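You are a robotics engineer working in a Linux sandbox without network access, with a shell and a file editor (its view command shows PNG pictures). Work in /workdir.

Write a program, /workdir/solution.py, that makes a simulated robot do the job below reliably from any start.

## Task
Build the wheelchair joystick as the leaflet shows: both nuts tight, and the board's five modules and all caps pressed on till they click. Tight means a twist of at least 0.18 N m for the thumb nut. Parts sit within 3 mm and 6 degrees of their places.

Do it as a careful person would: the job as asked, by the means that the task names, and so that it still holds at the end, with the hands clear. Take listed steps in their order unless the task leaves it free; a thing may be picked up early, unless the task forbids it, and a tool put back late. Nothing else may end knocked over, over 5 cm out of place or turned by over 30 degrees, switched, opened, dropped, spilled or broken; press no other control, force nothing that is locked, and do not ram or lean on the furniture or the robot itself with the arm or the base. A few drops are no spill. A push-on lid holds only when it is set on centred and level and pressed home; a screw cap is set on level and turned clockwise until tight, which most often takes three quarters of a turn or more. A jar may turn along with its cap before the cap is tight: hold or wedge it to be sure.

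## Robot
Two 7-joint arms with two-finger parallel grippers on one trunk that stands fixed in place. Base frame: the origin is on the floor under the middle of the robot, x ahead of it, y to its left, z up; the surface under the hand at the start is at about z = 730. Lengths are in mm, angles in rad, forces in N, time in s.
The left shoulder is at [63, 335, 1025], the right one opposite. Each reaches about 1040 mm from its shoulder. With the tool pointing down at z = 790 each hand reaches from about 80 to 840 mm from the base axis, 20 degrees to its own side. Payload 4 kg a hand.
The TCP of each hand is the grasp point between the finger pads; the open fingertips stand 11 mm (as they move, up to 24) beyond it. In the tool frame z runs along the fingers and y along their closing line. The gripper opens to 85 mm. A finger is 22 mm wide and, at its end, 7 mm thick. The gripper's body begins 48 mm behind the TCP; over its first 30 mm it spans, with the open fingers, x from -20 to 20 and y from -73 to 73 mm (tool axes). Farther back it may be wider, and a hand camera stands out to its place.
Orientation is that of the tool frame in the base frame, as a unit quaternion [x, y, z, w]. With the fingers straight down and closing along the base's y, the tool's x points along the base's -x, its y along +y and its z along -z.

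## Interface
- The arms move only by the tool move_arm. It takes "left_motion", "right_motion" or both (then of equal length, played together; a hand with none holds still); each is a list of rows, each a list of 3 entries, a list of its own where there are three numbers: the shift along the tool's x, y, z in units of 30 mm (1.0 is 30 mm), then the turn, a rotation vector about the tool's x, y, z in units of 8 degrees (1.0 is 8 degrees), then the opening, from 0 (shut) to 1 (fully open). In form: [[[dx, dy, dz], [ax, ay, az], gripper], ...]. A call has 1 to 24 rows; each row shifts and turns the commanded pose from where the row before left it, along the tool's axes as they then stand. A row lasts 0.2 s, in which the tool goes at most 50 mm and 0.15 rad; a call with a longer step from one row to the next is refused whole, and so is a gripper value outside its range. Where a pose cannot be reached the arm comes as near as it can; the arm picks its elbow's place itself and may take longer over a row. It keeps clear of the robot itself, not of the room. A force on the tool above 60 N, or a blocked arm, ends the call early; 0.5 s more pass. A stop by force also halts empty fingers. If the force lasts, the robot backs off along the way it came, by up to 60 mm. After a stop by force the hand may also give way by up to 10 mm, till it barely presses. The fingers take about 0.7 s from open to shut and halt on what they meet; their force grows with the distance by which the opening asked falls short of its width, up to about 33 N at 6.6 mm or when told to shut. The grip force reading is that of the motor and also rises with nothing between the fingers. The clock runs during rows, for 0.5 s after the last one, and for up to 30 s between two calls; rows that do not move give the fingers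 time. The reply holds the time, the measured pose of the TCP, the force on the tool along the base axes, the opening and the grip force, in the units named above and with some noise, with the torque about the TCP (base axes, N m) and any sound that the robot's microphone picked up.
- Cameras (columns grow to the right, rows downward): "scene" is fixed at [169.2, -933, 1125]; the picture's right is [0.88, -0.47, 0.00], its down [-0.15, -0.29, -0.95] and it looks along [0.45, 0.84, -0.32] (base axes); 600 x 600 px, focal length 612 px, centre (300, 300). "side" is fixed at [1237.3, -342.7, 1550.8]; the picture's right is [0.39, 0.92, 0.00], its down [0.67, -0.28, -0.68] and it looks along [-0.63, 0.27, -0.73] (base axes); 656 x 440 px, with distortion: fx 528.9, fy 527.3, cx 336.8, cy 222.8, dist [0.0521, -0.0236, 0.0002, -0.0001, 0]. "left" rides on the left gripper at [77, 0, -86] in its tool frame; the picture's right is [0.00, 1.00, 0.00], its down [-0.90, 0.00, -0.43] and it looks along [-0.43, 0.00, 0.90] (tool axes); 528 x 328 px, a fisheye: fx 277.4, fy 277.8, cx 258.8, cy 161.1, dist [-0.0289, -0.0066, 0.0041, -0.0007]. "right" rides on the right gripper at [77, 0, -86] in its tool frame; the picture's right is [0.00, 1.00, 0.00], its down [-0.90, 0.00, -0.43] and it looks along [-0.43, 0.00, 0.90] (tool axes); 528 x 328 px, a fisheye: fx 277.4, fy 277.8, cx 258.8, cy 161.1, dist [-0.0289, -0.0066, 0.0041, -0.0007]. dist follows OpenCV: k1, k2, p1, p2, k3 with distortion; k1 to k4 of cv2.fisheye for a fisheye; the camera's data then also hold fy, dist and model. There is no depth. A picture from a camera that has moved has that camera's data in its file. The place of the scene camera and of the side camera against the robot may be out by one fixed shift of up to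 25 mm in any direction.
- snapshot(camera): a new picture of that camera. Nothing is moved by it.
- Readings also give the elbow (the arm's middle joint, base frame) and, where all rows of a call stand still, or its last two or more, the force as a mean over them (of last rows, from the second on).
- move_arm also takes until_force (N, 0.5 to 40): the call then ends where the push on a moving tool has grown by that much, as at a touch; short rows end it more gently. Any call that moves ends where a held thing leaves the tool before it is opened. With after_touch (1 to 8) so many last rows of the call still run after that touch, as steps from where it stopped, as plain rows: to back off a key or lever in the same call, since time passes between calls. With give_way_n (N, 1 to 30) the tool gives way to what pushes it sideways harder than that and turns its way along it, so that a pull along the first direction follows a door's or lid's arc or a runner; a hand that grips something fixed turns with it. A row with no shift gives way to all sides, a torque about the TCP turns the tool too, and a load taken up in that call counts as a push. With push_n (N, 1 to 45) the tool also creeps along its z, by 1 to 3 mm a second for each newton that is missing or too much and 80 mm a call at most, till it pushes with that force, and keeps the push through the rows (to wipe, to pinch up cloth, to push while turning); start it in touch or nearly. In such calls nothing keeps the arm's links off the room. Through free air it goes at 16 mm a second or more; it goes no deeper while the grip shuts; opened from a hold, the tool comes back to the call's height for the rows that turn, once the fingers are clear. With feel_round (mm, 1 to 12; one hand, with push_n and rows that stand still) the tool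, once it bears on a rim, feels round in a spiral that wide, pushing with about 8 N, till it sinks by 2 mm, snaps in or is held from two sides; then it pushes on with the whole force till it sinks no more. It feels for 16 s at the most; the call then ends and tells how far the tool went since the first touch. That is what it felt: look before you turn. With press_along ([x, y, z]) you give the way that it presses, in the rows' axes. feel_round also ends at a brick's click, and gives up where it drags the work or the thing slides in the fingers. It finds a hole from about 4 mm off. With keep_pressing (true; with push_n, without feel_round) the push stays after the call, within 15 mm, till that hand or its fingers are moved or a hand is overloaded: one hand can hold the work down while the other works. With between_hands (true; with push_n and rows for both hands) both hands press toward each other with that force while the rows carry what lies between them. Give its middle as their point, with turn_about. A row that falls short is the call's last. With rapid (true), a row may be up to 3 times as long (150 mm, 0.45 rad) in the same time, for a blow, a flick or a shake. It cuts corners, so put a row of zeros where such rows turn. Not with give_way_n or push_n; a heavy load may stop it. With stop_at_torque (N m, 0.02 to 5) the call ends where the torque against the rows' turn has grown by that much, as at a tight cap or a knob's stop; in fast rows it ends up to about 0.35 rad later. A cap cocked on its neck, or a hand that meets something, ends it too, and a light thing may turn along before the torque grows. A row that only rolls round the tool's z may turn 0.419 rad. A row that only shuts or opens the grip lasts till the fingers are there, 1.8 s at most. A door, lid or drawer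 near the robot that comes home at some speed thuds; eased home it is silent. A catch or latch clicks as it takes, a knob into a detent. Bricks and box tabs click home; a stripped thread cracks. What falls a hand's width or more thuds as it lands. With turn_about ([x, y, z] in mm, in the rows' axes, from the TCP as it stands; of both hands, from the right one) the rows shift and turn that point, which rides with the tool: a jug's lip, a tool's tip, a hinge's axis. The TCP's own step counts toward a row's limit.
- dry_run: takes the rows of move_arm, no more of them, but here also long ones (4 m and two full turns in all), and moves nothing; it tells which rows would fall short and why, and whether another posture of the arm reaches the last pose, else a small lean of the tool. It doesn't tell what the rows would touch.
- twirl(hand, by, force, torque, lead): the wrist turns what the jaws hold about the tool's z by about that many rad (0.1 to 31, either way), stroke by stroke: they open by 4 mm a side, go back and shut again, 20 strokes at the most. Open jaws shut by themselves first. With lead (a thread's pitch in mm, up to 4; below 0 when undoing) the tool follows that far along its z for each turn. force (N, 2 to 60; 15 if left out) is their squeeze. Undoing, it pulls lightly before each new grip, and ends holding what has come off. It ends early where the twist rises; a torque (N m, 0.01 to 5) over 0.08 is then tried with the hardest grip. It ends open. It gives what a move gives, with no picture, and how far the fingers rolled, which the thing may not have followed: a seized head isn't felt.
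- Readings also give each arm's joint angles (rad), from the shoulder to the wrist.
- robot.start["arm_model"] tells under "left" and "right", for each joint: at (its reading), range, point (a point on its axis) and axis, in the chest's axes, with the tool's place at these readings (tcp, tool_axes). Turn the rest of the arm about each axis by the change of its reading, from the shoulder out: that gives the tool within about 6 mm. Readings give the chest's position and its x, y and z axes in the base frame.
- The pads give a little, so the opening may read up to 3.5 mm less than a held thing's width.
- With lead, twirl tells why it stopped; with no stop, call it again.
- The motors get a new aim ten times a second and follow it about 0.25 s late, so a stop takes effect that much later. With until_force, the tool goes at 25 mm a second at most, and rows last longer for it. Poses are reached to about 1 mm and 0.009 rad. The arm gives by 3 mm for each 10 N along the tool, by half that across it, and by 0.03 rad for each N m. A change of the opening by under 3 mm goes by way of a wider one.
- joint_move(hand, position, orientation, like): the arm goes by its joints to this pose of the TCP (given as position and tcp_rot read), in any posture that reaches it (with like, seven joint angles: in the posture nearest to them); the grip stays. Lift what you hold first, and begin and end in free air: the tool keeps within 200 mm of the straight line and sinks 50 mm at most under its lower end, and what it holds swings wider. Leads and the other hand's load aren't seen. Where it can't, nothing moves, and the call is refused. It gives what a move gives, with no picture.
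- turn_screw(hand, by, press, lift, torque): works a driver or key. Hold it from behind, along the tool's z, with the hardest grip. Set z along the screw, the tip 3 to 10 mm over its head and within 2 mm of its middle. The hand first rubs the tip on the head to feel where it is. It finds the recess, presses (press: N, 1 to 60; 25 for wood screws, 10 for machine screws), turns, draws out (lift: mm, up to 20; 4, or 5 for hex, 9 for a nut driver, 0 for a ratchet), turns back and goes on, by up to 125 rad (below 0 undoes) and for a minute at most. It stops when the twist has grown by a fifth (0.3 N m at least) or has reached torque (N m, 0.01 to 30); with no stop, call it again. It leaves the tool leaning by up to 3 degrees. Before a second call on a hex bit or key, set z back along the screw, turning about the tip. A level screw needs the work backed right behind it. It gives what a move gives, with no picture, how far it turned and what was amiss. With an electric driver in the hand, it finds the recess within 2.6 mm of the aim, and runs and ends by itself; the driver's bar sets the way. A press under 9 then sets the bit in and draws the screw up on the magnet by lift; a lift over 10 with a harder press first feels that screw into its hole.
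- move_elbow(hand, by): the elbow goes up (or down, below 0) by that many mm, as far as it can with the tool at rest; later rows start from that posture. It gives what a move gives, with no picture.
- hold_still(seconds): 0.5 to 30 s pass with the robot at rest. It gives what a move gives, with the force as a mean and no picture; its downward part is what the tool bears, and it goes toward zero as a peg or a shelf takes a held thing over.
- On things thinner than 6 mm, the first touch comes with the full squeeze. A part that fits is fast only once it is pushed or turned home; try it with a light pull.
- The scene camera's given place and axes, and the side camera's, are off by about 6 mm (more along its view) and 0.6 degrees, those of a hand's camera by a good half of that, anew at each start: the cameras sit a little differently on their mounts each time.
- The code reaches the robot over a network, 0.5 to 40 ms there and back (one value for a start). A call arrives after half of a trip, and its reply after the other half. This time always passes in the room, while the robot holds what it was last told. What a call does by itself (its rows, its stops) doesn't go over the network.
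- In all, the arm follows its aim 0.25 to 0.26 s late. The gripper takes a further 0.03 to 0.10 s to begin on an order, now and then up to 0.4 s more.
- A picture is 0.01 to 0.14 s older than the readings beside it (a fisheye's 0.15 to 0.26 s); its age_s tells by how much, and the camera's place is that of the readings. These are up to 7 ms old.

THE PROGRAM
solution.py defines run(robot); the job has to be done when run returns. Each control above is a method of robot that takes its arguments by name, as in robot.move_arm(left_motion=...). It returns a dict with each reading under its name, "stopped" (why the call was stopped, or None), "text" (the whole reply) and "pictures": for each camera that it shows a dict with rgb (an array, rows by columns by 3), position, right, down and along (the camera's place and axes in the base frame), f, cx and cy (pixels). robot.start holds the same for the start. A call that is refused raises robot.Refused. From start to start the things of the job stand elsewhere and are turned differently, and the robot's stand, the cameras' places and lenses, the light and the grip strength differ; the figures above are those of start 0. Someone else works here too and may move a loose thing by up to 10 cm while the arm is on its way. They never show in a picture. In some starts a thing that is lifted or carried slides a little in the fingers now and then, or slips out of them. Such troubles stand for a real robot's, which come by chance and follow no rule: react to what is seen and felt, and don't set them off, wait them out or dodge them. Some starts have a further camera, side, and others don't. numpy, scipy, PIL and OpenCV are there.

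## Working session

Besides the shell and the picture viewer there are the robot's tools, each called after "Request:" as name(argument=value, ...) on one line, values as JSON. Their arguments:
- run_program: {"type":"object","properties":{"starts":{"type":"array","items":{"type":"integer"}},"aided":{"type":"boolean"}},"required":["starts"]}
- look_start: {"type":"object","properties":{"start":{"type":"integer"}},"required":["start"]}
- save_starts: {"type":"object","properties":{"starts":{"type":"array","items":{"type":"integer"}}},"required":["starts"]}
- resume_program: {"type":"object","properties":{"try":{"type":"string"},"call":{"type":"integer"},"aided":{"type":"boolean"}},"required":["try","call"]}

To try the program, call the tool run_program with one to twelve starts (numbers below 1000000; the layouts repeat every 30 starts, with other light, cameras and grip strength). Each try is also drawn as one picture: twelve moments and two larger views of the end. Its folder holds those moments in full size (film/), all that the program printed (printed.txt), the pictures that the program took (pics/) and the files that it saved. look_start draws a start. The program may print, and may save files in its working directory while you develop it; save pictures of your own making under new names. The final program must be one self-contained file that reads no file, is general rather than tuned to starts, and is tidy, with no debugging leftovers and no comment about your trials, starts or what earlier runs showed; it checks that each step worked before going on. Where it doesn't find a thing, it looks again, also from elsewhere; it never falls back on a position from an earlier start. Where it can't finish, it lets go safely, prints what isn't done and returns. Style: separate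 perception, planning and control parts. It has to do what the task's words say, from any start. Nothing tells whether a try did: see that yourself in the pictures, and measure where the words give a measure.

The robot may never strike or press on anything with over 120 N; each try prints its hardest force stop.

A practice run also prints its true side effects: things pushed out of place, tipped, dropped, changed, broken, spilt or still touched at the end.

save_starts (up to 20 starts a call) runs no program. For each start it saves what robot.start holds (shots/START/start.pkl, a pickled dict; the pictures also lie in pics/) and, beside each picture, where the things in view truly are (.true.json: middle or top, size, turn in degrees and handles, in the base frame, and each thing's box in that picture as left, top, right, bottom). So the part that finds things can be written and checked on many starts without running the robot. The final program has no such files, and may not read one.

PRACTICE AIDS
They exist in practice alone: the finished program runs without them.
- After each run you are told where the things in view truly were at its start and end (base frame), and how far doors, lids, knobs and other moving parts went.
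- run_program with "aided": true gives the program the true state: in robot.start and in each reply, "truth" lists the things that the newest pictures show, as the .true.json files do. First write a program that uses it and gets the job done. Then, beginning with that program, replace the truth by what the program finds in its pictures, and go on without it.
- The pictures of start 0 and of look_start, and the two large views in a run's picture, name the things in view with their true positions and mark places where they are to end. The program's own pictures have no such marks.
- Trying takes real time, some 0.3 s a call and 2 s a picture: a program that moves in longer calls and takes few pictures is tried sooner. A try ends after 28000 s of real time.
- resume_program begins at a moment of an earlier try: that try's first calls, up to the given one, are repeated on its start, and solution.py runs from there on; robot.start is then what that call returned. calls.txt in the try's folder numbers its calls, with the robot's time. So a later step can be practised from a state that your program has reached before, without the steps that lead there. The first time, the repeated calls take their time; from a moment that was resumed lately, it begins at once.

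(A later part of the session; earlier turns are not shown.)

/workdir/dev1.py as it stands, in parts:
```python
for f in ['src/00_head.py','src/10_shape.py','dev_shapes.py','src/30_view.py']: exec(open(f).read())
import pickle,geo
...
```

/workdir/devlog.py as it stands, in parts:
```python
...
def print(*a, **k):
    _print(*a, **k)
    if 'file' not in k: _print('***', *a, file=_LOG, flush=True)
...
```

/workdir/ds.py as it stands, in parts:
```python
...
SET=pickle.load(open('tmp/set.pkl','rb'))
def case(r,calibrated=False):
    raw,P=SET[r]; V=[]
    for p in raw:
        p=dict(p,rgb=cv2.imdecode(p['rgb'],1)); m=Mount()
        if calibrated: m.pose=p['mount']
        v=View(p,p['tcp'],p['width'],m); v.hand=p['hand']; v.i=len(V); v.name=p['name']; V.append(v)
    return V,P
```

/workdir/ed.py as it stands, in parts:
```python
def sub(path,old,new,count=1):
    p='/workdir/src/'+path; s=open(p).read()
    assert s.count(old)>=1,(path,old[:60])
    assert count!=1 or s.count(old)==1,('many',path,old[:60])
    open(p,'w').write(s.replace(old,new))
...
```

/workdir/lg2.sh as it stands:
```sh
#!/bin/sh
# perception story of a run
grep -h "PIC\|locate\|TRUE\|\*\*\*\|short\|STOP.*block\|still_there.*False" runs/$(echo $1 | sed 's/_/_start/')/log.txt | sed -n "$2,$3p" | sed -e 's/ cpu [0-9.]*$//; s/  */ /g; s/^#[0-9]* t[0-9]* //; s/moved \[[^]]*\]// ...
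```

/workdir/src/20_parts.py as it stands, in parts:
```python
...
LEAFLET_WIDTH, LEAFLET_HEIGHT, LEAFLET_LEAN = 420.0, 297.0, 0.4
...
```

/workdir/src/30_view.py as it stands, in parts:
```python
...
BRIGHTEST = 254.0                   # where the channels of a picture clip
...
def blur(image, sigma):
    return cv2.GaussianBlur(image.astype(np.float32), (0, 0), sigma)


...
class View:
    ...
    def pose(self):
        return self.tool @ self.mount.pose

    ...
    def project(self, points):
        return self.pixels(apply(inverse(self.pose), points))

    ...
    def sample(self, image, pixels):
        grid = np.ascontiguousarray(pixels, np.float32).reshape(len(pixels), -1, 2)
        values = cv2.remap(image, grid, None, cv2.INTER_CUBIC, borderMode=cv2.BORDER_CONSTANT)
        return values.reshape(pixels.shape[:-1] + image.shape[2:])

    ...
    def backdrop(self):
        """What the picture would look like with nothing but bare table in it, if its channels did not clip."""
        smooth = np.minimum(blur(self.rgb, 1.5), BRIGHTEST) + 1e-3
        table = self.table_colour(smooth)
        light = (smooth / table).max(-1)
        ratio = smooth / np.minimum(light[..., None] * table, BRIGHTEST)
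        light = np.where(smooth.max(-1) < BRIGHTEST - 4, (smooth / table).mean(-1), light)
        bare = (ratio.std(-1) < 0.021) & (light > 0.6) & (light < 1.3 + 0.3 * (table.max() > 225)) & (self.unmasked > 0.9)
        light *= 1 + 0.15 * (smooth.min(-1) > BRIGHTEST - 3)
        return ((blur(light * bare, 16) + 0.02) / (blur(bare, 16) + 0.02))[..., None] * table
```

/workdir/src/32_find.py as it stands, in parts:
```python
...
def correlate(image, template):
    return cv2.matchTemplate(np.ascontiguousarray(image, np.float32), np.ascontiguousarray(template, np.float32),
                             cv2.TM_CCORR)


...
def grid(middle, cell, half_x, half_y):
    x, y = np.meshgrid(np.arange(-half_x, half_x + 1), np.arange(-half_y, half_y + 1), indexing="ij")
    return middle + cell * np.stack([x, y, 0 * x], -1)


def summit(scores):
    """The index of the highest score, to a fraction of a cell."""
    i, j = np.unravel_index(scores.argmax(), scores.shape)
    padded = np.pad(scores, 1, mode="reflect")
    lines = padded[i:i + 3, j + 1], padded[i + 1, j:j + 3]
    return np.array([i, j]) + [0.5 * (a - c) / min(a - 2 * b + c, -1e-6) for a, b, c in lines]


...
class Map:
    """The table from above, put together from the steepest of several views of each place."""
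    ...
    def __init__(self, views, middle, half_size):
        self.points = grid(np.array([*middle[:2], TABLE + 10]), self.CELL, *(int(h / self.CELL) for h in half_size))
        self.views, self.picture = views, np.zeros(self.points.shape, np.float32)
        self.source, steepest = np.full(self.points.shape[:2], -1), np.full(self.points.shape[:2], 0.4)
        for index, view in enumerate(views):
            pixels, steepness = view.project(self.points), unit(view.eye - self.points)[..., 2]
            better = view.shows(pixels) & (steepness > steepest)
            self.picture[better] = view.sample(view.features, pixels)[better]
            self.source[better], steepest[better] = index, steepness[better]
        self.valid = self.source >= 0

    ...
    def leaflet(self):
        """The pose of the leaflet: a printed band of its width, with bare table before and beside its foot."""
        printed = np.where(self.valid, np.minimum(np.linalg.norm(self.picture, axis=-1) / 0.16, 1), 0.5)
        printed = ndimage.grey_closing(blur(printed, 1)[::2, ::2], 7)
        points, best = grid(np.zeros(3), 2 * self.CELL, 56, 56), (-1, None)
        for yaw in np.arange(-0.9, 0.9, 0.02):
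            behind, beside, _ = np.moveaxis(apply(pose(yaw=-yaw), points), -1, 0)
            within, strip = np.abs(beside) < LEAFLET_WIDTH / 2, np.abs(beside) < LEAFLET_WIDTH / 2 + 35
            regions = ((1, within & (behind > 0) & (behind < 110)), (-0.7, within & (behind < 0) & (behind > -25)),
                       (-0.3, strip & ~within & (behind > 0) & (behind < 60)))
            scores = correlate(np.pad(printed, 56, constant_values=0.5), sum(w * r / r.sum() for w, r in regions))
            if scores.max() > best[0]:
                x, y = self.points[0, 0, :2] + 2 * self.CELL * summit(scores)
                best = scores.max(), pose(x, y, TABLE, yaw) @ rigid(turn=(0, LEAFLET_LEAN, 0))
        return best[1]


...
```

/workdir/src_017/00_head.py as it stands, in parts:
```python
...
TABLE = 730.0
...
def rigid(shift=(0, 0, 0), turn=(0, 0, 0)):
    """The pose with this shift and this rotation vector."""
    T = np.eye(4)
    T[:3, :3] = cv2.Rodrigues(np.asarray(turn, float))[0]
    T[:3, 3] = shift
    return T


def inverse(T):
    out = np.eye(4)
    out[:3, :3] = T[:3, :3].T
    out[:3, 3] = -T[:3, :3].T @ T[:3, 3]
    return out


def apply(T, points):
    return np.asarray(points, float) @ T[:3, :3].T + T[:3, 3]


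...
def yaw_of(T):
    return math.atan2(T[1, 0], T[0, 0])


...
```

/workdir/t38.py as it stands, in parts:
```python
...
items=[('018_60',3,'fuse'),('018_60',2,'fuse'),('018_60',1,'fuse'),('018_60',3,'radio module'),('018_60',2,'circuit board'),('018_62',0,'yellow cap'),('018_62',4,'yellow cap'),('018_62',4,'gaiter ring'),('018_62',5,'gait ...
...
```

```bash
cd /workdir && cat src/34_measure.py && cat src/70_job.py
```

```text
# ======================================================================================
# Perception: fine measuring by edges, and calibration of the hand cameras
# ======================================================================================

@dataclass
class Edges:
    """Visible edge points of a shape in one view, and where the picture has them."""
    view: View
    points: np.ndarray
    normals: np.ndarray
    contrast: np.ndarray
    pixels: np.ndarray
    weights: np.ndarray = None

    def errors(self, camera_from_shape):
        return ((self.view.pixels(apply(camera_from_shape, self.points)) - self.pixels) * self.normals).sum(1)


def visible_edges(view, shape, T, others=()):
    """The edges of shape at T that view should show, with the change of colour across each."""
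    eye = view.eye
    points, tangents = shape.edges(apply(inverse(T), eye))
    world = apply(T, points)
    pixels = view.project(world)
    along = view.project(world + 0.1 * tangents @ T[:3, :3].T) - pixels
    distance = np.linalg.norm(world - eye, axis=1)
    seen = view.shows(pixels) & (np.linalg.norm(along, axis=1) * distance > 0.03 * view.focal[0])
    points, pixels, distance = points[seen], pixels[seen], distance[seen]
    normals = unit(along[seen]) @ np.array([[0.0, 1.0], [-1.0, 0.0]])
    rays = view.rays((pixels + np.array([-0.15, 0.15, -1.2, 1.2])[:, None, None] * normals).reshape(-1, 2))
    depth, colour, owner = render([(shape, T), *others], eye, rays)
    colour = np.minimum(colour, BRIGHTEST * TABLE_TOP / view.table_at(apply(T, shape.middle)))
    depth, colour, owner = depth.reshape(4, -1), colour.reshape(4, len(points), 3), owner.reshape(4, -1)
    own = (np.abs(depth[:2] - distance) < 1.5) & (owner[:2] == 0)
    keep = own.any(0) & (depth[:2].min(0) > distance - 1.5)
    keep &= (np.abs(depth[0] - depth[1]) > 3) | (np.linalg.norm(colour[1] - colour[0], axis=1) > 4)
    contrast = (colour[1] - colour[0] + colour[3] - colour[2]) / 2
    return Edges(view, points[keep], normals[keep], contrast[keep], pixels[keep])


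def snap_edges(edges, reach):
    """Moves each edge point to the best matching edge of the picture within reach pixels."""
    steps = np.arange(-reach - 1, reach + 1.01, 0.5)
    normals = edges.normals[:, None, None]
    sideways = normals[..., ::-1] * [1, -1] * np.array([-1.0, 0.0, 1.0])[:, None]
    taps = edges.pixels[:, None, None] + normals * steps[:, None, None] + sideways
    profile = edges.view.sample(edges.view.rgb, taps).mean(2)
    gradient = profile[:, 2:] - profile[:, :-2]
    trust = np.clip((np.linalg.norm(edges.contrast, axis=1, keepdims=True) - 25) / 50, 0, 0.85)
    signed = (gradient * unit(edges.contrast)[:, None]).sum(-1)
    unsigned = np.linalg.norm(gradient, axis=-1) * np.where(signed < 0, 1 - trust, 1)
    strength = trust * np.maximum(signed, 0) + (1 - trust) * unsigned
    left, mid, right, offsets = strength[:, :-2], strength[:, 1:-1], strength[:, 2:], steps[2:-2]
    merit = np.where((mid > left) & (mid >= right), np.sqrt(mid) * np.exp(-0.5 * (offsets / reach) ** 2), 0)
    best = np.arange(len(merit)), merit.argmax(1)
    curvature = np.minimum(left[best] - 2 * mid[best] + right[best], -1e-6)
    offset = offsets[best[1]] + 0.25 * np.clip((left[best] - right[best]) / curvature, -1, 1)
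    weights = np.where(merit[best] > 0, np.clip((mid[best] - 2.5) / 18, 0, 1), 0)
    return replace(edges, pixels=edges.pixels + offset[:, None] * edges.normals, weights=weights)


def robust_solve(errors, weights, spread, scale, start):
    """Parameters near start that make errors(parameters) small; spread is how far each may be from zero."""
    x, here = start.copy(), errors(start)
    steps = np.minimum(spread, 1.0) * 1e-3
    slope = np.column_stack([(errors(x + d) - here) / h for d, h in zip(np.diag(steps), steps)])
    for _ in range(4):
        trust = weights / (1 + (here / scale) ** 2) ** 2
        normal = slope.T @ (slope * trust[:, None]) + np.diag(1 / spread ** 2)
        x -= np.linalg.solve(normal, slope.T @ (trust * here) + x / spread ** 2)
        here = errors(x)
    return x, here


ON_TABLE = (5, 5, 0, 0, 0, 0.2)


def fit(view, shape, T, others=(), spread=ON_TABLE, pivot=None, reaches=(3, 2, 1.5)):
    """Fits shape to the edges of view by shifts and turns in the frame pivot, within spread.

    Returns the pose and the share of the shape's strong edges that the picture has there.
    """
    pivot = pose(*T[:3, 3]) if pivot is None else pivot
    spread, local, x, share = np.maximum(spread, 1e-5), inverse(pivot) @ T, np.zeros(6), 0.0
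    camera = inverse(view.pose) @ pivot
    for reach in reaches:
        edges = visible_edges(view, shape, T, others)
        if len(edges.points) < 12:
            return T, 0.0
        edges = snap_edges(edges, reach)
        x, errors = robust_solve(lambda x: edges.errors(camera @ rigid(x[:3], x[3:]) @ local), edges.weights,
                                 spread, reach / 2.5, x)
        T = pivot @ rigid(x[:3], x[3:]) @ local
        expected = np.minimum(np.linalg.norm(edges.contrast, axis=1), 80) + 1
        share = np.average((np.abs(errors) < 1) & (edges.weights > 0.2), weights=expected)
    return T, share


def calibrate(views, things):
    """Adjusts the camera's mount, and the poses of things, till the views of that camera agree."""
    mount, nominal = views[0].mount, Mount().pose
    sightings = []
    for view, thing in itertools.product(views, things):
        if np.linalg.norm(view.eye - thing.pose[:3, 3]) < 420:
            others = [(other.shape, other.pose) for other in things if other is not thing]
            score, T = match(view, thing.shape, [thing.pose], 15, others)
            if score > 0.75:
                sightings.append((view, thing, T, others))
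    seen = [thing for thing in things if sum(thing is sighting[1] for sighting in sightings) > 1]
    sightings = [sighting for sighting in sightings if sighting[1] in seen]
    spread = np.array([6, 6, 6, 0.02, 0.02, 0.02] + [10, 10, 0.2] * len(seen))
    x, first = np.zeros(len(spread)), [thing.pose for thing in seen]

    def unpack(x):
        return nominal @ rigid(x[:3], x[3:6]), {
            thing: T @ pose(dx, dy, 0, yaw) for thing, T, (dx, dy, yaw) in zip(seen, first, x[6:].reshape(-1, 3))}

    def errors(x):
        mounted, poses = unpack(x)
        return np.concatenate([edges.errors(inverse(edges.view.tool @ mounted) @ poses[thing])
                               for thing, edges in found])

    for reach, scale in ((3, 8), (4, 2), (3, 1.2), (2, 0.8), (1.5, 0.6)):
        found = [(thing, visible_edges(view, thing.shape, T if scale > 5 else thing.pose, others))
                 for view, thing, T, others in sightings]
        found = [(thing, snap_edges(edges, reach)) for thing, edges in found if len(edges.points) > 12]
        weights = np.concatenate([edges.weights for _, edges in found])
        x, residuals = robust_solve(errors, weights, spread, scale, x)
        mount.pose, poses = unpack(x)
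        for thing in seen:
            thing.pose = poses[thing]
    return np.median(np.abs(residuals[weights > 0.3]))


def locate(view, scene, thing):
    """Measures a thing near where it is believed to be; None if it is not there."""
    shape, others, step = thing.shape, scene.shapes(thing), yaw_step(thing.shape)
    towards = apply(thing.pose, shape.middle) - view.eye

    def in_line(T):
        middle = apply(T, shape.middle)
        return shifted(T, view.eye + towards * (middle[2] - view.eye[2]) / towards[2] - middle)

    if shape.radius < SMALL:
        families = [turned_about_middle(shape, stance, angles) for stance in thing.stances()
                    for angles in np.array_split(np.arange(0, thing.repeat(stance) or 1e-3, step / 2),
                                                 1 + (thing.repeat(stance) > 4))]
    else:
        rises = [TABLE + floor - thing.pose[2, 3] for floor in thing.floors] if len(thing.floors) > 1 else [0]
        angles = (-step, 0, step) if thing.repeat(thing.pose) else (0,)
        families = [turned_about_middle(shape, shifted(thing.pose, UP * rise), angles) for rise in rises]
    fits = []
    for family in families:
        score, T = match(view, shape, [in_line(T) for T in family], 14, others)
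        if np.linalg.norm((apply(T, shape.middle) - apply(thing.pose, shape.middle))[:2]) > 10:
            score, T = match(view, shape, [T], 14, others)
        T, share = fit(view, shape, T, others + view.carried, ON_TABLE if thing.repeat(T) else (5, 5, 0, 0, 0, 0))
        far = shape.radius > 100 and math.dist(T[:2, 3], thing.pose[:2, 3]) > 8
        if share > 0.35 and score + share / 2 > 0.85 and not far:
            expected = T[:3, 2] @ (UP + thing.pose[:3, 2])
            fits.append((share - 0.3 * math.log(1.01 - min(score, 1)) + 0.04 * expected, T))
    return max(fits, key=lambda found: found[0], default=(0, None))[1]


def still_there(view, scene, part):
    """Whether a part is where it was measured, seen with the fingers round it and in their shadow."""
    here, nearby = (match(view, part.shape, [part.pose], reach, scene.shapes(part), 0.8)[0] for reach in (1.5, 8))
    return here > max(0.35, nearby - 0.06)


def review(view, scene):
    """Checks the things that view should show well, and looks in it for those that are gone."""
    gone = []
    for thing in (*scene.loose(), scene.rest):
        if thing.pose is None or np.linalg.norm(thing.pose[:3, 3] - view.eye) > 340:
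            continue
        points, others = apply(thing.pose, thing.shape.points[::7]), scene.shapes(thing)
        hidden = render(others + view.carried, view.eye, unit(points - view.eye))[2] >= 0
        if np.mean(view.shows(view.project(points)) & ~hidden) > 0.75:
            score = match(view, thing.shape, [thing.pose], 8, others)[0]
            if score < 0.3 or score < 0.55 and fit(view, thing.shape, thing.pose, others)[1] < 0.7:
                gone.append(thing)
    for thing in gone:
        thing.lose()
    for thing in gone:
        search(Map([view], thing.last_place, (130 + thing.shape.radius,) * 2), scene, [thing])
    return gone


def measure_seat(view, scene, part):
    """The pose of the seat of a part, and the direction in which it goes off that seat."""
    base = scene.base.pose
    if part.carrier is None:
        return base @ part.seat, UP
    carrier = scene.part(part.carrier)
    loose = carrier.name == "stick unit"
    T, _ = fit(view, carrier.shape, base @ carrier.seat, scene.assembly(carrier) + view.carried,
               (0.4, 0.4, 0, 0.03, 0.03, 0) if loose else (0.7, 0.7, 0, 0, 0, 0.01), reaches=(4, 2, 1.5))
    return T @ inverse(carrier.seat) @ part.seat, T[:3, 2]


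def measure_fitted(view, scene, part):
    """The pose of a part that was put on its seat, or None if the view does not show it there."""
    seat = scene.base.pose @ part.seat
    T, share = fit(view, part.shape, seat, scene.assembly(part), (2, 2, 0, 0, 0, 0.05 * bool(part.period)),
                   reaches=(4, 2, 1.5))
    return T if share > 0.2 else None


def measure_turned(view, scene, part):
    """The pose of a fitted part that is free to turn on its seat."""
    seat, others = scene.base.pose @ part.seat, scene.assembly(part)
    poses = [seat @ pose(yaw=yaw) for yaw in np.arange(0, part.period, 0.06)]
    T = match(view, part.shape, poses, 4, [other for other in others if other[1][2, 3] > seat[2, 3]])[1]
    return fit(view, part.shape, T, others)[0]
# ======================================================================================
# The job
# ======================================================================================

OVERVIEWS = ((520, -40), (580, 190), (540, 420))    # x, and y towards the hand's own side
OVERVIEW_HEIGHT = 1060.0
ATTEMPTS = 12                                       # grips for one part
TIGHT = 0.2                                         # the twist, in N m, that a nut is tested with


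class Failure(Exception):
    """The job cannot be finished."""


class Job:
    def __init__(self, robot):
        readings = dict(robot.start)
        self.arms = {hand: Arm(robot, hand, readings) for hand in HANDS}
        self.arm, self.scene, self.refusal = self.arms["right"], Scene(), robot.Refused

    # ---- getting about

    def travel(self, goal, opening=None, rest=0, margin=None):
        arm = self.arm
        if arm.cramped:
            arm.unwind(parking(arm.hand))
        bodies = hand_bodies(max(arm.width, opening)) if opening else arm.bodies
        route = plan_route(self.scene, arm.hand, arm.pose, arm.roll, goal, bodies, margin or (23 if arm.load else 18))
        if opening and opening != arm.opening:
            arm.move(route[:1], 25)
            arm.opening, route = opening, route[1:]
        arm.move(route, 30 if arm.load else 48, rest)

    def park(self):
        self.travel(parking(self.arm.hand))

    def use(self, hand):
        if hand != self.arm.hand:
            self.park()
            self.arm = self.arms[hand]

    def withdraw(self, distance=LOOK_BACK):
        """Draws the hand straight back till it is clear of everything, and comes to rest."""
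        arm = self.arm
        T = arm.pose
        arm.move([cleared(arm.bodies, backed(T, distance), self.scene.shapes(), 8, -T[:3, 2])], 20, rest=3)

    # ---- finding things

    def overview(self):
        """Pictures of the whole table: each hand takes those of its own side, then makes room."""
        views = {}
        other = next(hand for hand in HANDS if hand != self.arm.hand)
        for hand, places in ((self.arm.hand, OVERVIEWS[2:]), (other, OVERVIEWS), (self.arm.hand, OVERVIEWS[1::-1])):
            self.arm = self.arms[hand]
            for x, y in places:
                self.travel(tool_pose((x, y * SIDES[hand], OVERVIEW_HEIGHT), math.pi / 2 * SIDES[hand]), 85, rest=3)
                views.setdefault(hand, []).append(self.arm.look())
        return views

    def search_table(self, views):
        scene, table = self.scene, Map(sum(views.values(), []), (620, -30), (400, 700))
        if scene.leaflet.pose is None:
            scene.leaflet.pose = table.leaflet()
        search(table, scene, [part for part in scene.loose() if part.pose is None])
        return table

    def survey(self):
        """Finds everything, and calibrates each camera on a group of parts that it sees from three sides."""
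        scene, views = self.scene, self.overview()
        self.search_table(views)
        for hand in sorted(HANDS, key=lambda hand: hand != self.arm.hand):
            self.use(hand)
            things = [part for part in scene.parts if part.pose is not None]
            for T in plan_calibration(scene, hand, things, self.arm.bodies):
                self.travel(T, rest=3)
                views[hand].append(self.arm.look())
            if calibrate(views[hand], things) > 0.6:
                raise Failure(f"the {hand} camera could not be calibrated")
        if any(part.pose is None for part in scene.parts):
            self.search_table(views)
        places = [part.pose[:2, 3] for part in scene.parts if part.pose is not None]
        scene.area = cv2.convexHull(np.float32(places))
        scene.note_rest()

    def look_round(self, part, place, radius, distance):
        """Looks for a part within radius of a place, from two sides; tells whether it was found."""
        scene, views, hands = self.scene, [], [self.arm.hand] if self.arm.load else HANDS
        options = {hand: plan_vantages(scene, hand, place, distance, self.arm.bodies) for hand in hands}
        self.use(min(hands, key=lambda h: options[h][0][0] + (h != self.arm.hand) if options[h] else NO_WAY))
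        for T in spread_out(self.arm.hand, options[self.arm.hand], 2, self.arm.roll):
            self.travel(T, None if self.arm.load else 85, rest=3)
            views.append(self.arm.look())
            search(Map(views, place, (radius + part.shape.radius,) * 2), scene, [part])
            if part.pose is not None:
                return True
        return False

    def seek(self, part):
        """Looks for a part round its last place, then all over the table, then closely at whatever might be it."""
        if part.last_place is not None and self.look_round(part, part.last_place, 150, 190):
            return
        if self.arm.load:
            raise Setback(f"the {part.name} is not where it was")
        self.park()
        table = self.search_table(self.overview())
        if part.pose is None and not any(self.look_round(part, at, 60, 110) for at in hints(table, self.scene, part)):
            raise Failure(f"the {part.name} was not found")

    def measure(self, view, part):
        """Measures a part in a view; tells whether it was there."""
        T = locate(view, self.scene, part)
        if T is None:
            part.lose(refuted=True)
        else:
            part.pose = T
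            self.scene.note_rest()
        return T is not None

    # ---- handling parts

    def plan(self, part):
        transfer = plan_transfer(self.scene, part, self.arm.hand)
        if transfer is None:
            part.lose(refuted=True)
            raise Setback(f"no way was found to reach the {part.name}")
        return transfer

    def pick(self, wanted):
        """Looks closely at the wanted part, or at what has to be moved first, and lifts it; returns the transfer."""
        transfer = self.plan(wanted)
        scene, part = self.scene, transfer.part
        self.use(transfer.hand)
        arm, tool, opening = self.arm, transfer.pick.tool, transfer.pick.opening
        self.travel(cleared(hand_bodies(opening), backed(tool, LOOK_BACK), scene.shapes(), 18, -tool[:3, 2]), opening, 3)
        view = arm.look()
        self.measure(view, part)
        review(view, scene)
        for needed in (part, wanted, scene.base):
            if needed.pose is None:
                raise Setback(f"the {needed.name} has been moved")
        transfer = self.plan(wanted)
        if transfer.hand != arm.hand or transfer.part is not part:
            raise Setback(f"the {part.name} has to be reached in another way")
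        tool, opening = transfer.pick.tool, transfer.pick.opening
        above = cleared(hand_bodies(opening), backed(tool, 12), scene.shapes(), 8, -tool[:3, 2])
        self.travel(above, opening, 2, margin=7)
        if arm.advance(backed(tool, 3), 5, 4):
            raise Setback(f"the fingers met something beside the {part.name}")
        arm.move([tool], 5, rest=3)
        view = arm.look()
        if not still_there(view, scene, part):
            raise Setback(f"the {part.name} is not between the fingers")
        error = (inverse(arm.pose) @ part.pose - inverse(tool) @ part.pose)[:3, 3]
        arm.set_opening(0, 2)
        if abs(arm.width - transfer.width) > 1.3:
            self.tell_apart(view, part)
            raise Setback(f"the fingers did not shut on the {part.name}")
        place = transfer.spot.place if transfer.spot else pose(*part.pose[:2, 3], TABLE, yaw_of(part.pose))
        arm.load = Load(part, shifted(transfer.hold, error * (1, 0, 1)), arm.width, place)
        part.pose, part.last_place, part.ruled_out = None, None, []
        arm.move([shifted(arm.pose, 22 * UP)], 11)
        return transfer

    def tell_apart(self, view, part):
        """Swaps a part for one that looks like it and has the width that the fingers have found."""
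        for other in self.scene.loose():
            if other is not part and not other.period and abs(other.grips[0].width - self.arm.width) < 0.8:
                if match(view, other.shape, [part.pose], 3, light=0.8)[0] > 0.85:
                    part.pose, other.pose = other.pose, part.pose
                    return

    def set_down(self, spot):
        """Sets the held part down on the table at that stop."""
        arm, scene, load = self.arm, self.scene, self.arm.load
        self.travel(cleared(arm.bodies, shifted(spot.tool, 30 * UP), scene.shapes(), 8), rest=2)
        arm.advance(shifted(spot.tool, -8 * UP), 3, 3)
        arm.let_go(spot.opening)
        load.part.pose, load.part.last_place = spot.place, spot.place[:3, 3]
        self.withdraw()
        if load.askew:
            load.part.lose()

    def aim(self, part):
        """Measures the held part and its seat; returns the stop there and the way off the seat."""
        arm, scene, load = self.arm, self.scene, self.arm.load
        for _ in range(3):
            if scene.base.pose is None:
                self.seek(scene.base)
            stops = seat_stops(scene, arm.hand, part, load.hold, load.width)
            if not stops:
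                raise Setback(f"the seat of the {part.name} cannot be reached")
            stop = min(stops, key=lambda stop: stop.cost + 0.15 * abs(roll_of(arm.hand, stop.tool) - arm.roll))
            in_base = inverse(scene.base.pose @ part.seat) @ stop.tool @ load.hold
            self.travel(plan_seat_view(scene, arm.hand, part, stop.tool, arm.bodies), rest=3)
            view = arm.look()
            if self.measure(view, scene.base):
                seat, way_off = measure_seat(view, scene, part)
                stop.tool = pose(*seat[:3, 3], yaw_of(seat)) @ in_base @ inverse(load.hold)
                return replace(stop, tool=shifted(stop.tool, UP * part.thread)), way_off
        raise Setback("the base is not where it was")

    def seat(self, part):
        """Lowers the held part onto its seat; returns the stop there."""
        arm = self.arm
        for _ in range(2):
            stop, way_off = self.aim(part)
            high, above = (cleared(arm.bodies, shifted(stop.tool, margin * way_off), self.scene.shapes(), margin, way_off)
                           for margin in (21, 7))
            self.travel(high, rest=2, margin=19)
            if not arm.advance(above, 5, 4):
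                arm.settle(above)
            if self.lower(part, stop.tool, way_off):
                return stop
            self.withdraw(10)
        raise Setback(f"the {part.name} did not go onto its seat")

    def lower(self, part, tool, way_off):
        """Goes down to tool, and works the part in where it catches; tells whether it is home."""
        arm = self.arm

        def height():
            return arm.pose[2, 3] - tool[2, 3]

        def home():
            return arm.sounds[-1:] == ["snap"] if part.clicks else -4 < height() < 2.2

        def push(force):
            arm.advance(shifted(arm.pose, -UP * (max(height(), 0) + 3 + 0.6 * force)), 1.2, force)

        arm.sounds.clear()
        touched = arm.advance(shifted(tool, 4 * way_off), 2.5, 2.5) or arm.advance(shifted(tool, -5 * UP), 1.2, 2)
        if not touched or height() > part.rim[1]:
            return home() and part.clicks
        if not home():
            push(12 if part.clicks else 5)
        if not home() and part.period and height() > 2:
            arm.wiggle_in()
        if not home() and height() > part.rim[0]:
            arm.feel_in()
        for force in (16, 22) * part.clicks:
            if not home():
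                push(force)
        return home()

    def screw_down(self, part, tool):
        """Turns a nut that stands on its thread down, stroke by stroke, till it is tight."""
        arm, wide = self.arm, self.arm.width + 8
        arm.let_go(wide)
        tool = shifted(tool, -UP * (part.thread - 2))
        first, stroke = plan_stroke(self.scene, arm.hand, tool, wide)
        if stroke < 0.6:
            raise Failure(f"there is no room to turn the {part.name}")
        self.travel(first, rest=2, margin=3.5)
        arm.settle(first, 0.7)
        turned = 0.0
        while turned < 2 * math.pi * part.thread / THREAD_PITCH + 25:
            stopped, angle = self.stroke(first, stroke, wide, stop_at_torque=0.1)
            turned += max(2 * stopped, angle)
            if stopped and self.tighten(first, stroke, wide):
                return
        raise Failure(f"the {part.name} did not get tight")

    def stroke(self, first, angle, wide, **options):
        """Grips, turns clockwise, opens and turns back to first; tells whether and after how far it was stopped."""
        arm = self.arm
        stopped = arm.turn(angle, 0, **options)
        if arm.width < wide - 14:
            raise Setback("the nut is no longer between the fingers")
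        turned = roll_of(arm.hand, first) - roll_of(arm.hand, arm.pose)
        arm.turn(-turned or 0.01, wide)
        return stopped, turned

    def tighten(self, first, stroke, wide):
        """Turns a seated nut till the fingers slip on it, more often with a weak grip; tells whether it is tight."""
        for _ in range(round(np.interp(self.arm.strength, (24, 34), (12, 3)))):
            self.stroke(first, min(stroke, 2.4), wide)
        tight = self.arm.meets_twist(TIGHT, min(stroke, 1.2))
        self.arm.move([first], 5, rest=1)
        return tight

    def fit(self, part):
        stop = self.seat(part)
        if part.thread:
            self.screw_down(part, stop.tool)
        else:
            self.arm.let_go(stop.opening)
        self.scene.attach(part)
        self.withdraw()
        view = self.arm.look()
        if self.measure(view, self.scene.base):
            measure_fitted(view, self.scene, part)

    def recover(self):
        """Draws back after a setback and sets down what the hand still holds."""
        arm = self.arm
        if arm.load:
            self.withdraw(15)
            load, here = arm.load, arm.pose[:2, 3]
            part, start = load.part, shifted(load.place, [*here - load.place[:2, 3], 0])
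            spot = plan_spot(self.scene, part, arm.hand, load.hold, load.width, start, here)
            if spot is None:
                raise Failure(f"there is no room to set the {part.name} down")
            self.set_down(spot)
        else:
            arm.set_opening(max(arm.opening, arm.width + 8) if arm.opening < arm.width else arm.opening)
            self.withdraw(30)

    def install(self, part):
        """Brings a part to its seat, by way of a spot on the table if need be, and tries again after setbacks."""
        scene, troubled = self.scene, False
        for _ in range(ATTEMPTS):
            try:
                if troubled:
                    self.recover()
                troubled = False
                for needed in (scene.base, part):
                    if needed.pose is None:
                        self.seek(needed)
                transfer = self.pick(part)
                if transfer.spot is None:
                    return self.fit(part)
                self.set_down(transfer.spot)
            except Setback as setback:
                print(f"Setback: {setback}.")
                troubled = True
        raise Failure(f"the {part.name} could not be fitted")

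    def straighten_handle(self):
        """Looks at the handle, which turns freely on the stick, and sets it across the base again if need be."""
        scene, handle = self.scene, self.scene.part("handle")
        hold, width, _ = next(holds_of(handle, TABLE))
        for _ in range(3):
            arm, seat = self.arm, scene.base.pose @ handle.seat
            vantages = plan_vantages(scene, arm.hand, seat[:3, 3], 190, arm.bodies)
            self.travel(min(vantages, key=lambda v: v[0] + 0.3 * abs(roll_of(arm.hand, v[1]) - arm.roll))[1], 60, rest=3)
            view = arm.look()
            if not self.measure(view, scene.base):
                self.seek(scene.base)
                continue
            T = measure_turned(view, scene, handle)
            turn = wrap(yaw_of(T) - yaw_of(scene.base.pose), math.pi)
            if abs(turn) < 0.05:
                return
            stops = stops_at(arm.hand, handle.equivalents(T), hold, width, scene.shapes(scene.base), LOOK_BACK)
            if stops:
                self.travel(backed(stops[0].tool, LOOK_BACK), width + 14)
                arm.advance(stops[0].tool, 5, 4)
                arm.turn(turn, width - 2, rest=1)
                arm.let_go(width + 14)
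                self.withdraw()
        raise Failure("the handle does not stand across the base")

    def build(self):
        self.survey()
        for part in self.scene.parts[1:]:
            self.install(part)
            print(f"Fitted the {part.name}.")
        self.straighten_handle()

    def leave(self):
        """Sets down what the hand still holds, and takes it out of the way."""
        for step in (self.recover, self.recover, self.park):
            if self.arm.load or step == self.park:
                try:
                    step()
                except (Failure, Setback, self.refusal) as failure:
                    print(f"While leaving: {failure}.")


def run(robot):
    job = Job(robot)
    try:
        job.build()
        print("The joystick is built.")
    except (Failure, Setback, robot.Refused) as failure:
        missing = [part.name for part in job.scene.loose()[1:]]
        print(f"Stopped: {failure}. Not fitted: {', '.join(missing) or 'nothing'}.")
    job.leave()
```

```bash
cd /workdir && cat t40.py t41.py t42.py ds.py ed.py mk.sh
```

```text
exec(open('ds.py').read())
def near(P,p,T):
    names=[k for k in P if 'nut' in k] if 'nut' in p.name else [p.name]
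    return min(math.dist(P[k][:2,3],T[:2,3]) for k in names if P[k] is not None)
mode=sys.argv[1]
for r in sys.argv[2:] or SET:
    V,P=case(r,mode=='seek'); V=V[:6]; t=time.time(); bad=[]
    if mode=='survey':
        sc=Scene(); table=Map(V,(620,-30),(400,700)); sc.leaflet.pose=table.leaflet(); search(table,sc,sc.parts)
        if math.dist(sc.leaflet.pose[:2,3],P['leaflet'][:2,3])>8: bad.append('leaflet %s vs %s'%(sc.leaflet.pose[:2,3].round(),P['leaflet'][:2,3].round()))
        for p in sc.parts:
            if p.pose is None: bad.append(p.name+' MISSING')
            elif P[p.name] is not None and (near(P,p,p.pose)>12 or p.period and abs(wrap(yaw_of(p.pose)-yaw_of(P[p.name]),p.period))>0.5): bad.append('%s %.0f at %s'%(p.name,near(P,p,p.pose),p.pose[:2,3].round()))
    else:
        for name in ('radio module','fuse','yellow cap','gaiter ring','centring cone','handle cap'):
            sc=Scene()
            for p in sc.parts+[sc.leaflet]: p.pose=P[p.name]
            sc.note_rest(); sc.area=cv2.convexHull(np.float32([p.pose[:2,3] for p in sc.parts if p.pose is not None])); p=sc.part(name)
            if p.pose is None: continue
            p.pose=None; table=Map(V,(620,-30),(400,700)); search(table,sc,[p])
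            if p.pose is None or near(P,p,p.pose)>12:
                bad.append('%s %s hints %s'%(name,None if p.pose is None else p.pose[:2,3].round(),[round(math.dist(h[:2],P[name][:2,3])) for h in (p.lose(),hints(table,sc,p))[1]]))
    print(r,'cpu %.0f'%(time.time()-t),bad,flush=True)
exec(open('ds.py').read())
r=sys.argv[1]; V,P=case(r,True); table=Map(V[:6],(620,-30),(400,700)); L=table.leaflet()
ims=[]
for i in (1,4,5,2):
    v=V[i]; im=v.rgb[...,::-1].astype(np.uint8).copy()
    for T,c in ((L,(0,0,255)),(P['leaflet'],(255,0,0))):
        pts=[(0,y,0) for y in np.linspace(-210,210,20)]+[(0,210,z) for z in np.linspace(0,297,20)]+[(0,-210,z) for z in np.linspace(0,297,20)]
        for u,w in v.project(apply(T,pts)): cv2.circle(im,(int(u),int(w)),2,c,-1)
    ims.append(im[::-1,::-1].copy())
sc=Scene()
for p in sc.parts+[sc.leaflet]: p.pose=P[p.name]
sc.note_rest(); sc.part('radio module').pose=None; table.blank(sc.shapes())
m=np.clip(np.linalg.norm(table.picture,axis=-1)*800,0,255).astype(np.uint8); m=cv2.cvtColor(m,cv2.COLOR_GRAY2BGR); m[~table.valid]=(120,0,0)
ims.append(cv2.resize(m[::-1,::-1],(1056,656))[:328*2]); 
top=np.hstack([np.vstack(ims[:2]),ims[4]]); cv2.imwrite('tmp/a.png',top)
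exec(open('ds.py').read())
for r in SET:
    V,P=case(r); table=Map(V[:6],(620,-30),(400,700)); L=table.leaflet(); e=inverse(P['leaflet'])@L
    V,P=case(r,True); sc=Scene()
    for p in sc.parts+[sc.leaflet]: p.pose=P[p.name]
    sc.note_rest(); sc.area=cv2.convexHull(np.float32([p.pose[:2,3] for p in sc.parts if p.pose is not None])); out=[]
    for n in ('radio module','gaiter ring','yellow cap','centring cone'):
        p=sc.part(n); T=p.pose; p.pose=None; table=Map(V[:6],(620,-30),(400,700)); table.blank(sc.shapes()); p.pose=T
        B=[b for b in table.blobs() if cv2.pointPolygonTest(sc.area,b[:2],True)>-250]
        out.append('%s/%d'%(next((i for i,b in enumerate(B) if math.dist(b[:2],T[:2,3])<35),None),len(B)))
    print(r,'leaflet',e[:2,3].round(),'%.2f'%yaw_of(e),'blob ranks',out,flush=True)
exec(open('/workdir/rv.py').read().split("if __name__")[0])
SET=pickle.load(open('tmp/set.pkl','rb'))
def case(r,calibrated=False):
    raw,P=SET[r]; V=[]
    for p in raw:
        p=dict(p,rgb=cv2.imdecode(p['rgb'],1)); m=Mount()
        if calibrated: m.pose=p['mount']
        v=View(p,p['tcp'],p['width'],m); v.hand=p['hand']; v.i=len(V); v.name=p['name']; V.append(v)
    return V,P
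def sub(path,old,new,count=1):
    p='/workdir/src/'+path; s=open(p).read()
    assert s.count(old)>=1,(path,old[:60])
    assert count!=1 or s.count(old)==1,('many',path,old[:60])
    open(p,'w').write(s.replace(old,new))
def between(path,start,end,new):
    """replaces from start up to (not including) end"""
    p='/workdir/src/'+path; s=open(p).read(); i=s.index(start); j=len(s) if end is None else s.index(end,i+1)
    open(p,'w').write(s[:i]+new+s[j:])
#!/bin/sh
# mk.sh [dev]: builds solution.py
cd /workdir; python3 - "$@" <<'P'
import sys,glob
s='\n\n'.join(open(f).read().rstrip('\n')+'\n' for f in sorted(glob.glob('src/*.py')))
if len(sys.argv)>1:
    s+=open('devlog.py').read().replace("exec(open('/workdir/spies.py').read())",open('spies.py').read())
    for f in sys.argv[2:]: s+='\n'+open(f).read()
open('solution.py','w').write(s); print(len(s.splitlines()),'lines')
P
```

```bash
cd /workdir && cat > e1.py <<'E'
from ed import *
sub('32_find.py','printed = ndimage.grey_closing(blur(printed, 1)[::2, ::2], 7)','printed = blur(printed, 1)[::2, ::2]')
sub('30_view.py','        light *= 1 + 0.15 * (smooth.min(-1) > BRIGHTEST - 3)\n','')
E
python3 e1.py; export OMP_NUM_THREADS=1 OPENBLAS_NUM_THREADS=1; cat rv.py | head -40; python3 t41.py 018_60
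```

```text
"""loads the views of a run"""
exec(open('/workdir/dev.py').read())
import glob
def rundir(r):
    r=str(r); return r if '/' in r else sorted(glob.glob('/workdir/runs/%s_start%s'%(('*',r) if '_' not in r else tuple(r.split('_')))))[-1]
def views(r):
    out=[]; f=open(rundir(r)+'/views.pkl','rb'); parts={p.name:p for p in make_parts()}
    while True:
        try: p=pickle.load(f)
        except Exception: break
        p['rgb']=cv2.imdecode(p['rgb'],1); m=Mount(); m.pose=p['mount']
        v=View(p,p['tcp'],p['width'],m,[(parts[p['load'][0]].shape,p['load'][1])] if p['load'] else [])
        v.raw=p; v.name=p['name']; v.hand=p['hand']; v.truth=p['truth']; v.i=len(out); out.append(v)
    return out
def scene_of(v):
    sc=Scene()
    for p in (*sc.parts,sc.rest,sc.leaflet): p.pose=v.raw['belief'].get(p.name)
    for p in sc.parts:
        if p.name in v.raw['fitted']: sc.attach(p)
    return sc
def img(v,label=None,crop=None):
    im=v.rgb[::-1,::-1,::-1].astype(np.uint8).copy()
    if crop: x0,y0,x1,y1,s=crop; im=cv2.resize(im[y0:y1,x0:x1],None,fx=s,fy=s,interpolation=cv2.INTER_CUBIC)
    cv2.putText(im,label or '%d %s'%(v.i,v.name[-28:]),(5,im.shape[0]-8),0,0.5,(0,0,255),1,cv2.LINE_AA); return im
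if __name__=='__main__' and len(sys.argv)>1 and sys.argv[0]=='rv.py':
    ims=[]; crop=None
    for a in sys.argv[1:]:
        if a.startswith('c='): crop=tuple(map(int,a[2:].split(','))); continue
        r,idx=a.split(':'); V=views(r); ims+=[img(V[int(i)],'%s:%s %s'%(r,i,V[int(i)].name[-22:]),crop) for i in idx.split(',')]
    tile(ims,'/workdir/tmp/a.png',1600)
```

View /workdir/tmp/a.png

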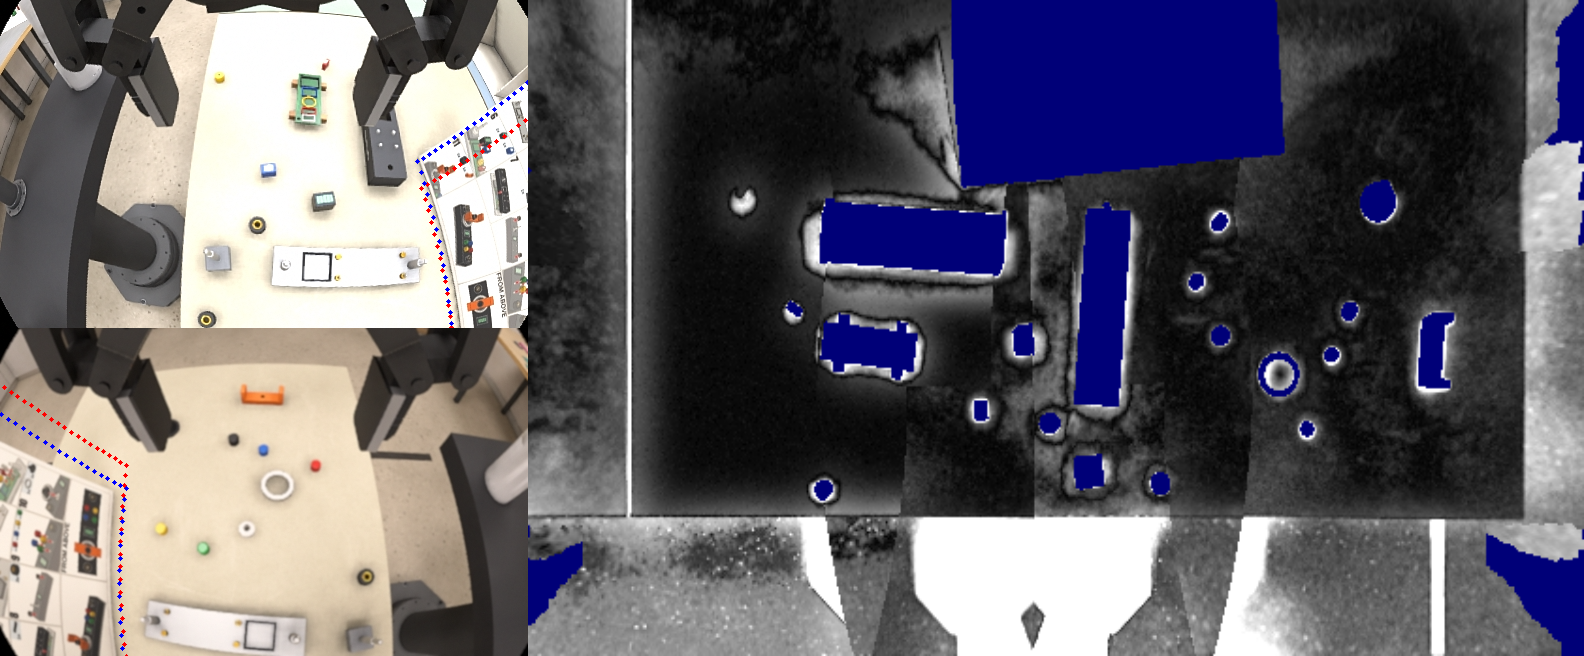

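```bash
cd /workdir && grep -n "printed = " src/32_find.py && grep -n "0.15 \*" src/30_view.py; cat > t43.py <<'E'
exec(open('ds.py').read())
def leaflet(self,wv,thr):
    white=np.zeros(self.valid.shape,bool)
    for i,v in enumerate(self.views):
        own=self.source==i
        white[own]=(v.sample(v.rgb,v.project(self.points)).min(-1)>thr)[own]
    printed = np.where(self.valid, np.minimum(np.linalg.norm(self.picture, axis=-1) / 0.16, 1), 0.5)
    printed=np.where(white,np.maximum(printed,wv),printed)
    printed = blur(printed, 1)[::2, ::2]
    points, best = grid(np.zeros(3), 2 * self.CELL, 56, 56), (-1, None)
    for yaw in np.arange(-0.9, 0.9, 0.02):
        behind, beside, _ = np.moveaxis(apply(pose(yaw=-yaw), points), -1, 0)
        within, strip = np.abs(beside) < LEAFLET_WIDTH / 2, np.abs(beside) < LEAFLET_WIDTH / 2 + 35
        regions = ((1, within & (behind > 0) & (behind < 110)), (-0.7, within & (behind < 0) & (behind > -25)),
                   (-0.3, strip & ~within & (behind > 0) & (behind < 60)))
        scores = correlate(np.pad(printed, 56, constant_values=0.5), sum(w * r / r.sum() for w, r in regions))
        if scores.max() > best[0]:
            x, y = self.points[0, 0, :2] + 2 * self.CELL * summit(scores)
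            best = scores.max(), pose(x, y, TABLE, yaw) @ rigid(turn=(0, LEAFLET_LEAN, 0))
    return best[1]
for r in sys.argv[1:] or SET:
    V,P=case(r); table=Map(V[:6],(620,-30),(400,700)); out=[]
    for wv,thr in ((0,300),(0.5,248),(0.8,248),(1,248)):
        e=inverse(P['leaflet'])@leaflet(table,wv,thr); out.append('%s %.2f'%(e[:2,3].round(),yaw_of(e)))
    print(r,out,flush=True)
E
export OMP_NUM_THREADS=1 OPENBLAS_NUM_THREADS=1; time python3 t43.py
```

```text
135:        printed = np.where(self.valid, np.minimum(np.linalg.norm(self.picture, axis=-1) / 0.16, 1), 0.5)
136:        printed = blur(printed, 1)[::2, ::2]
018_60 ['[  2. -53.] 0.06', '[  2. -53.] 0.06', '[  2. -52.] 0.06', '[-1.  7.] 0.04']
018_62 ['[-3.  5.] -0.04', '[-3.  5.] -0.04', '[-2.  5.] -0.04', '[-2.  5.] -0.04']
018_63 ['[1. 0.] 0.02', '[1. 0.] 0.02', '[1. 0.] 0.02', '[1. 0.] 0.02']
018_77 ['[ 0. -0.] -0.00', '[ 0. -0.] -0.00', '[ 0. -0.] -0.00', '[ 0. -0.] -0.00']
018_78 ['[0. 0.] 0.00', '[0. 0.] 0.00', '[0. 0.] 0.00', '[0. 0.] 0.00']
018_82 ['[-0.  0.] 0.00', '[-0.  0.] 0.00', '[-0.  0.] 0.00', '[-0.  0.] 0.00']
018_67 ['[ 0. -0.] -0.00', '[ 0. -0.] -0.00', '[ 0. -0.] -0.00', '[ 0. -0.] -0.00']
018_81 ['[ 0. -0.] -0.00', '[ 0. -0.] -0.00', '[ 0. -0.] -0.00', '[ 0. -0.] -0.00']
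016_4 ['[0. 0.] -0.00', '[0. 0.] -0.00', '[0. 0.] -0.00', '[0. 0.] -0.00']
016_8 ['[ 0. -0.] -0.00', '[ 0. -0.] -0.00', '[ 0. -0.] -0.00', '[ 0. -0.] -0.00']
016_12 ['[0. 0.] -0.00', '[0. 0.] -0.00', '[0. 0.] -0.00', '[0. 0.] -0.00']
016_14 ['[0. 0.] -0.00', '[0. 0.] -0.00', '[0. 0.] -0.00', '[0. 0.] -0.00']
015_7 ['[-0. -0.] 0.00', '[-0. -0.] 0.00', '[-0. -0.] 0.00', '[-0. -0.] 0.00']
015_10 ['[-0. -0.] 0.00', '[-0. -0.] 0.00', '[-0. -0.] 0.00', '[-0. -0.] 0.00']
013_3 ['[0. 1.] -0.00', '[0. 1.] -0.00', '[0. 1.] -0.00', '[0. 1.] -0.00']
013_5 ['[ 0. -0.] 0.00', '[ 0. -0.] 0.00', '[ 0. -0.] 0.00', '[ 0. -0.] 0.00']
013_6 ['[-0. -0.] -0.00', '[-0. -0.] -0.00', '[-0. -0.] -0.00', '[-0. -0.] -0.00']
real	1m23.628s
user	1m24.649s
sys	0m1.339s
```

```bash
cd /workdir && cat > e1.py <<'E'
from ed import *
sub('32_find.py','''        for index, view in enumerate(views):
            pixels, steepness''','''        self.white = np.zeros(self.source.shape, bool)
        for index, view in enumerate(views):
            pixels, steepness''')
sub('32_find.py','''            self.source[better], steepest[better] = index, steepness[better]
''','''            self.white[better] = view.sample(view.rgb, pixels)[better].min(-1) > BRIGHTEST - 6
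            self.source[better], steepest[better] = index, steepness[better]
''')
sub('32_find.py','np.minimum(np.linalg.norm(self.picture, axis=-1) / 0.16, 1), 0.5)','np.minimum(np.linalg.norm(self.picture, axis=-1) / 0.16 + self.white, 1), 0.5)')
E
python3 e1.py; export OMP_NUM_THREADS=1 OPENBLAS_NUM_THREADS=1; cat t37.py; cat t38.py; python3 - <<'E'
exec(open('/workdir/ds.py').read())
V,P=case('018_60',True); print(len(V),[(v.i,v.hand) for v in V]); print({k:(None if T is None else T[:3,3].round()) for k,T in P.items()})
E
```

```text
exec(open('ds.py').read())
for r in sys.argv[1:] or SET:
    V,P=case(r); sc=Scene(); out=[]
    for p in sc.parts+[sc.leaflet]: p.pose=P[p.name]
    for p in sc.parts:
        if p.pose is None: continue
        vs=steepest_views(V[:6],apply(p.pose,p.shape.middle),3)
        s=[match(v,p.shape,turned_about_middle(p.shape,p.pose,(-.1,0,.1) if p.period else (0,)),14,sc.shapes(p))[0] for v in vs]
        if max(s[:2])<0.86: out.append('%s %s'%(p.name,'/'.join('%d:%.2f'%(v.i,x) for v,x in zip(vs,s))))
    print(r,'; '.join(out),flush=True)
exec(open('ds.py').read())
items=[('018_60',3,'fuse'),('018_60',2,'fuse'),('018_60',1,'fuse'),('018_60',3,'radio module'),('018_60',2,'circuit board'),('018_62',0,'yellow cap'),('018_62',4,'yellow cap'),('018_62',4,'gaiter ring'),('018_62',5,'gaiter ring'),('018_77',5,'radio module'),('018_63',4,'gaiter ring'),('018_62',2,'radio module')]
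ims=[]
for r,i,n in items:
    V,P=case(r,True); v=V[i]; sh=Scene().part(n).shape; T=P[n]
    s,T=match(v,sh,turned_about_middle(sh,T,(-.1,0,.1)),10)
    u,w=v.project(apply(T,sh.middle)[None])[0]; h=int(max(16,sh.radius*0.9))
    a=cv2.getRectSubPix(v.rgb[...,::-1].astype(np.uint8),(2*h,2*h),(float(u),float(w)))
    m=blur(draw(v,[(sh,T)])[0]/TABLE_TOP*v.backdrop,0.8); b=cv2.getRectSubPix(np.clip(m,0,255)[...,::-1].astype(np.uint8),(2*h,2*h),(float(u),float(w)))
    im=cv2.resize(np.vstack([a[::-1,::-1],b[::-1,::-1]]),(260,520),interpolation=cv2.INTER_CUBIC); cv2.putText(im,'%s:%d %s %.2f'%(r[4:],i,n,s),(3,14),0,0.45,(0,0,255),1,cv2.LINE_AA); ims.append(im)
    print(r,i,n,'%.2f'%s,'table',v.backdrop[int(w),int(u)].round())
tile(ims,'/workdir/tmp/a.png',1600)
12 [(0, 'right'), (1, 'left'), (2, 'left'), (3, 'left'), (4, 'right'), (5, 'right'), (6, 'right'), (7, 'right'), (8, 'right'), (9, 'left'), (10, 'left'), (11, 'left')]
{'base': array([645., -92., 730.]), 'stick unit': array([445., -74., 730.]), 'centring cone': array([ 611., -250.,  730.]), 'circuit board': array([597., 217., 744.]), 'buzzer': array([420., 280., 730.]), 'fuse': array([643., 317., 730.]), 'radio module': array([782., 385., 730.]), 'display': array([604.,  13., 730.]), 'relay': array([519.,  70., 730.]), 'cover': array([725., 162., 730.]), 'first thumb nut': array([503., -21., 730.]), 'second thumb nut': array([ 429., -169.,  730.]), 'gaiter': array([ 779., -460.,  730.]), 'gaiter ring': array([ 563., -326.,  730.]), 'handle': array([ 590., -530.,  730.]), 'handle cap': array([ 641., -420.,  730.]), 'board rest': array([597., 217., 730.]), 'leaflet': array([ 821., -119.,  730.]), 'blue cap': array([ 588., -396.,  730.]), 'red cap': array([ 496., -364.,  730.]), 'green cap': array([ 678., -218.,  730.]),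 'yellow cap': array([ 750., -248.,  730.])}
```

```bash
cd /workdir && ./lg2.sh 018_60 0 200 | cut -c1-220 | head -70; grep -n -i "radio" src/20_parts.py
```

```text
177:            ("radio module", module_shape((7.7, 17.7, 20.7), WHITE, (4.8, 11)), 51.5,sed: -e expression #1, char 6: invalid usage of line address 0
```

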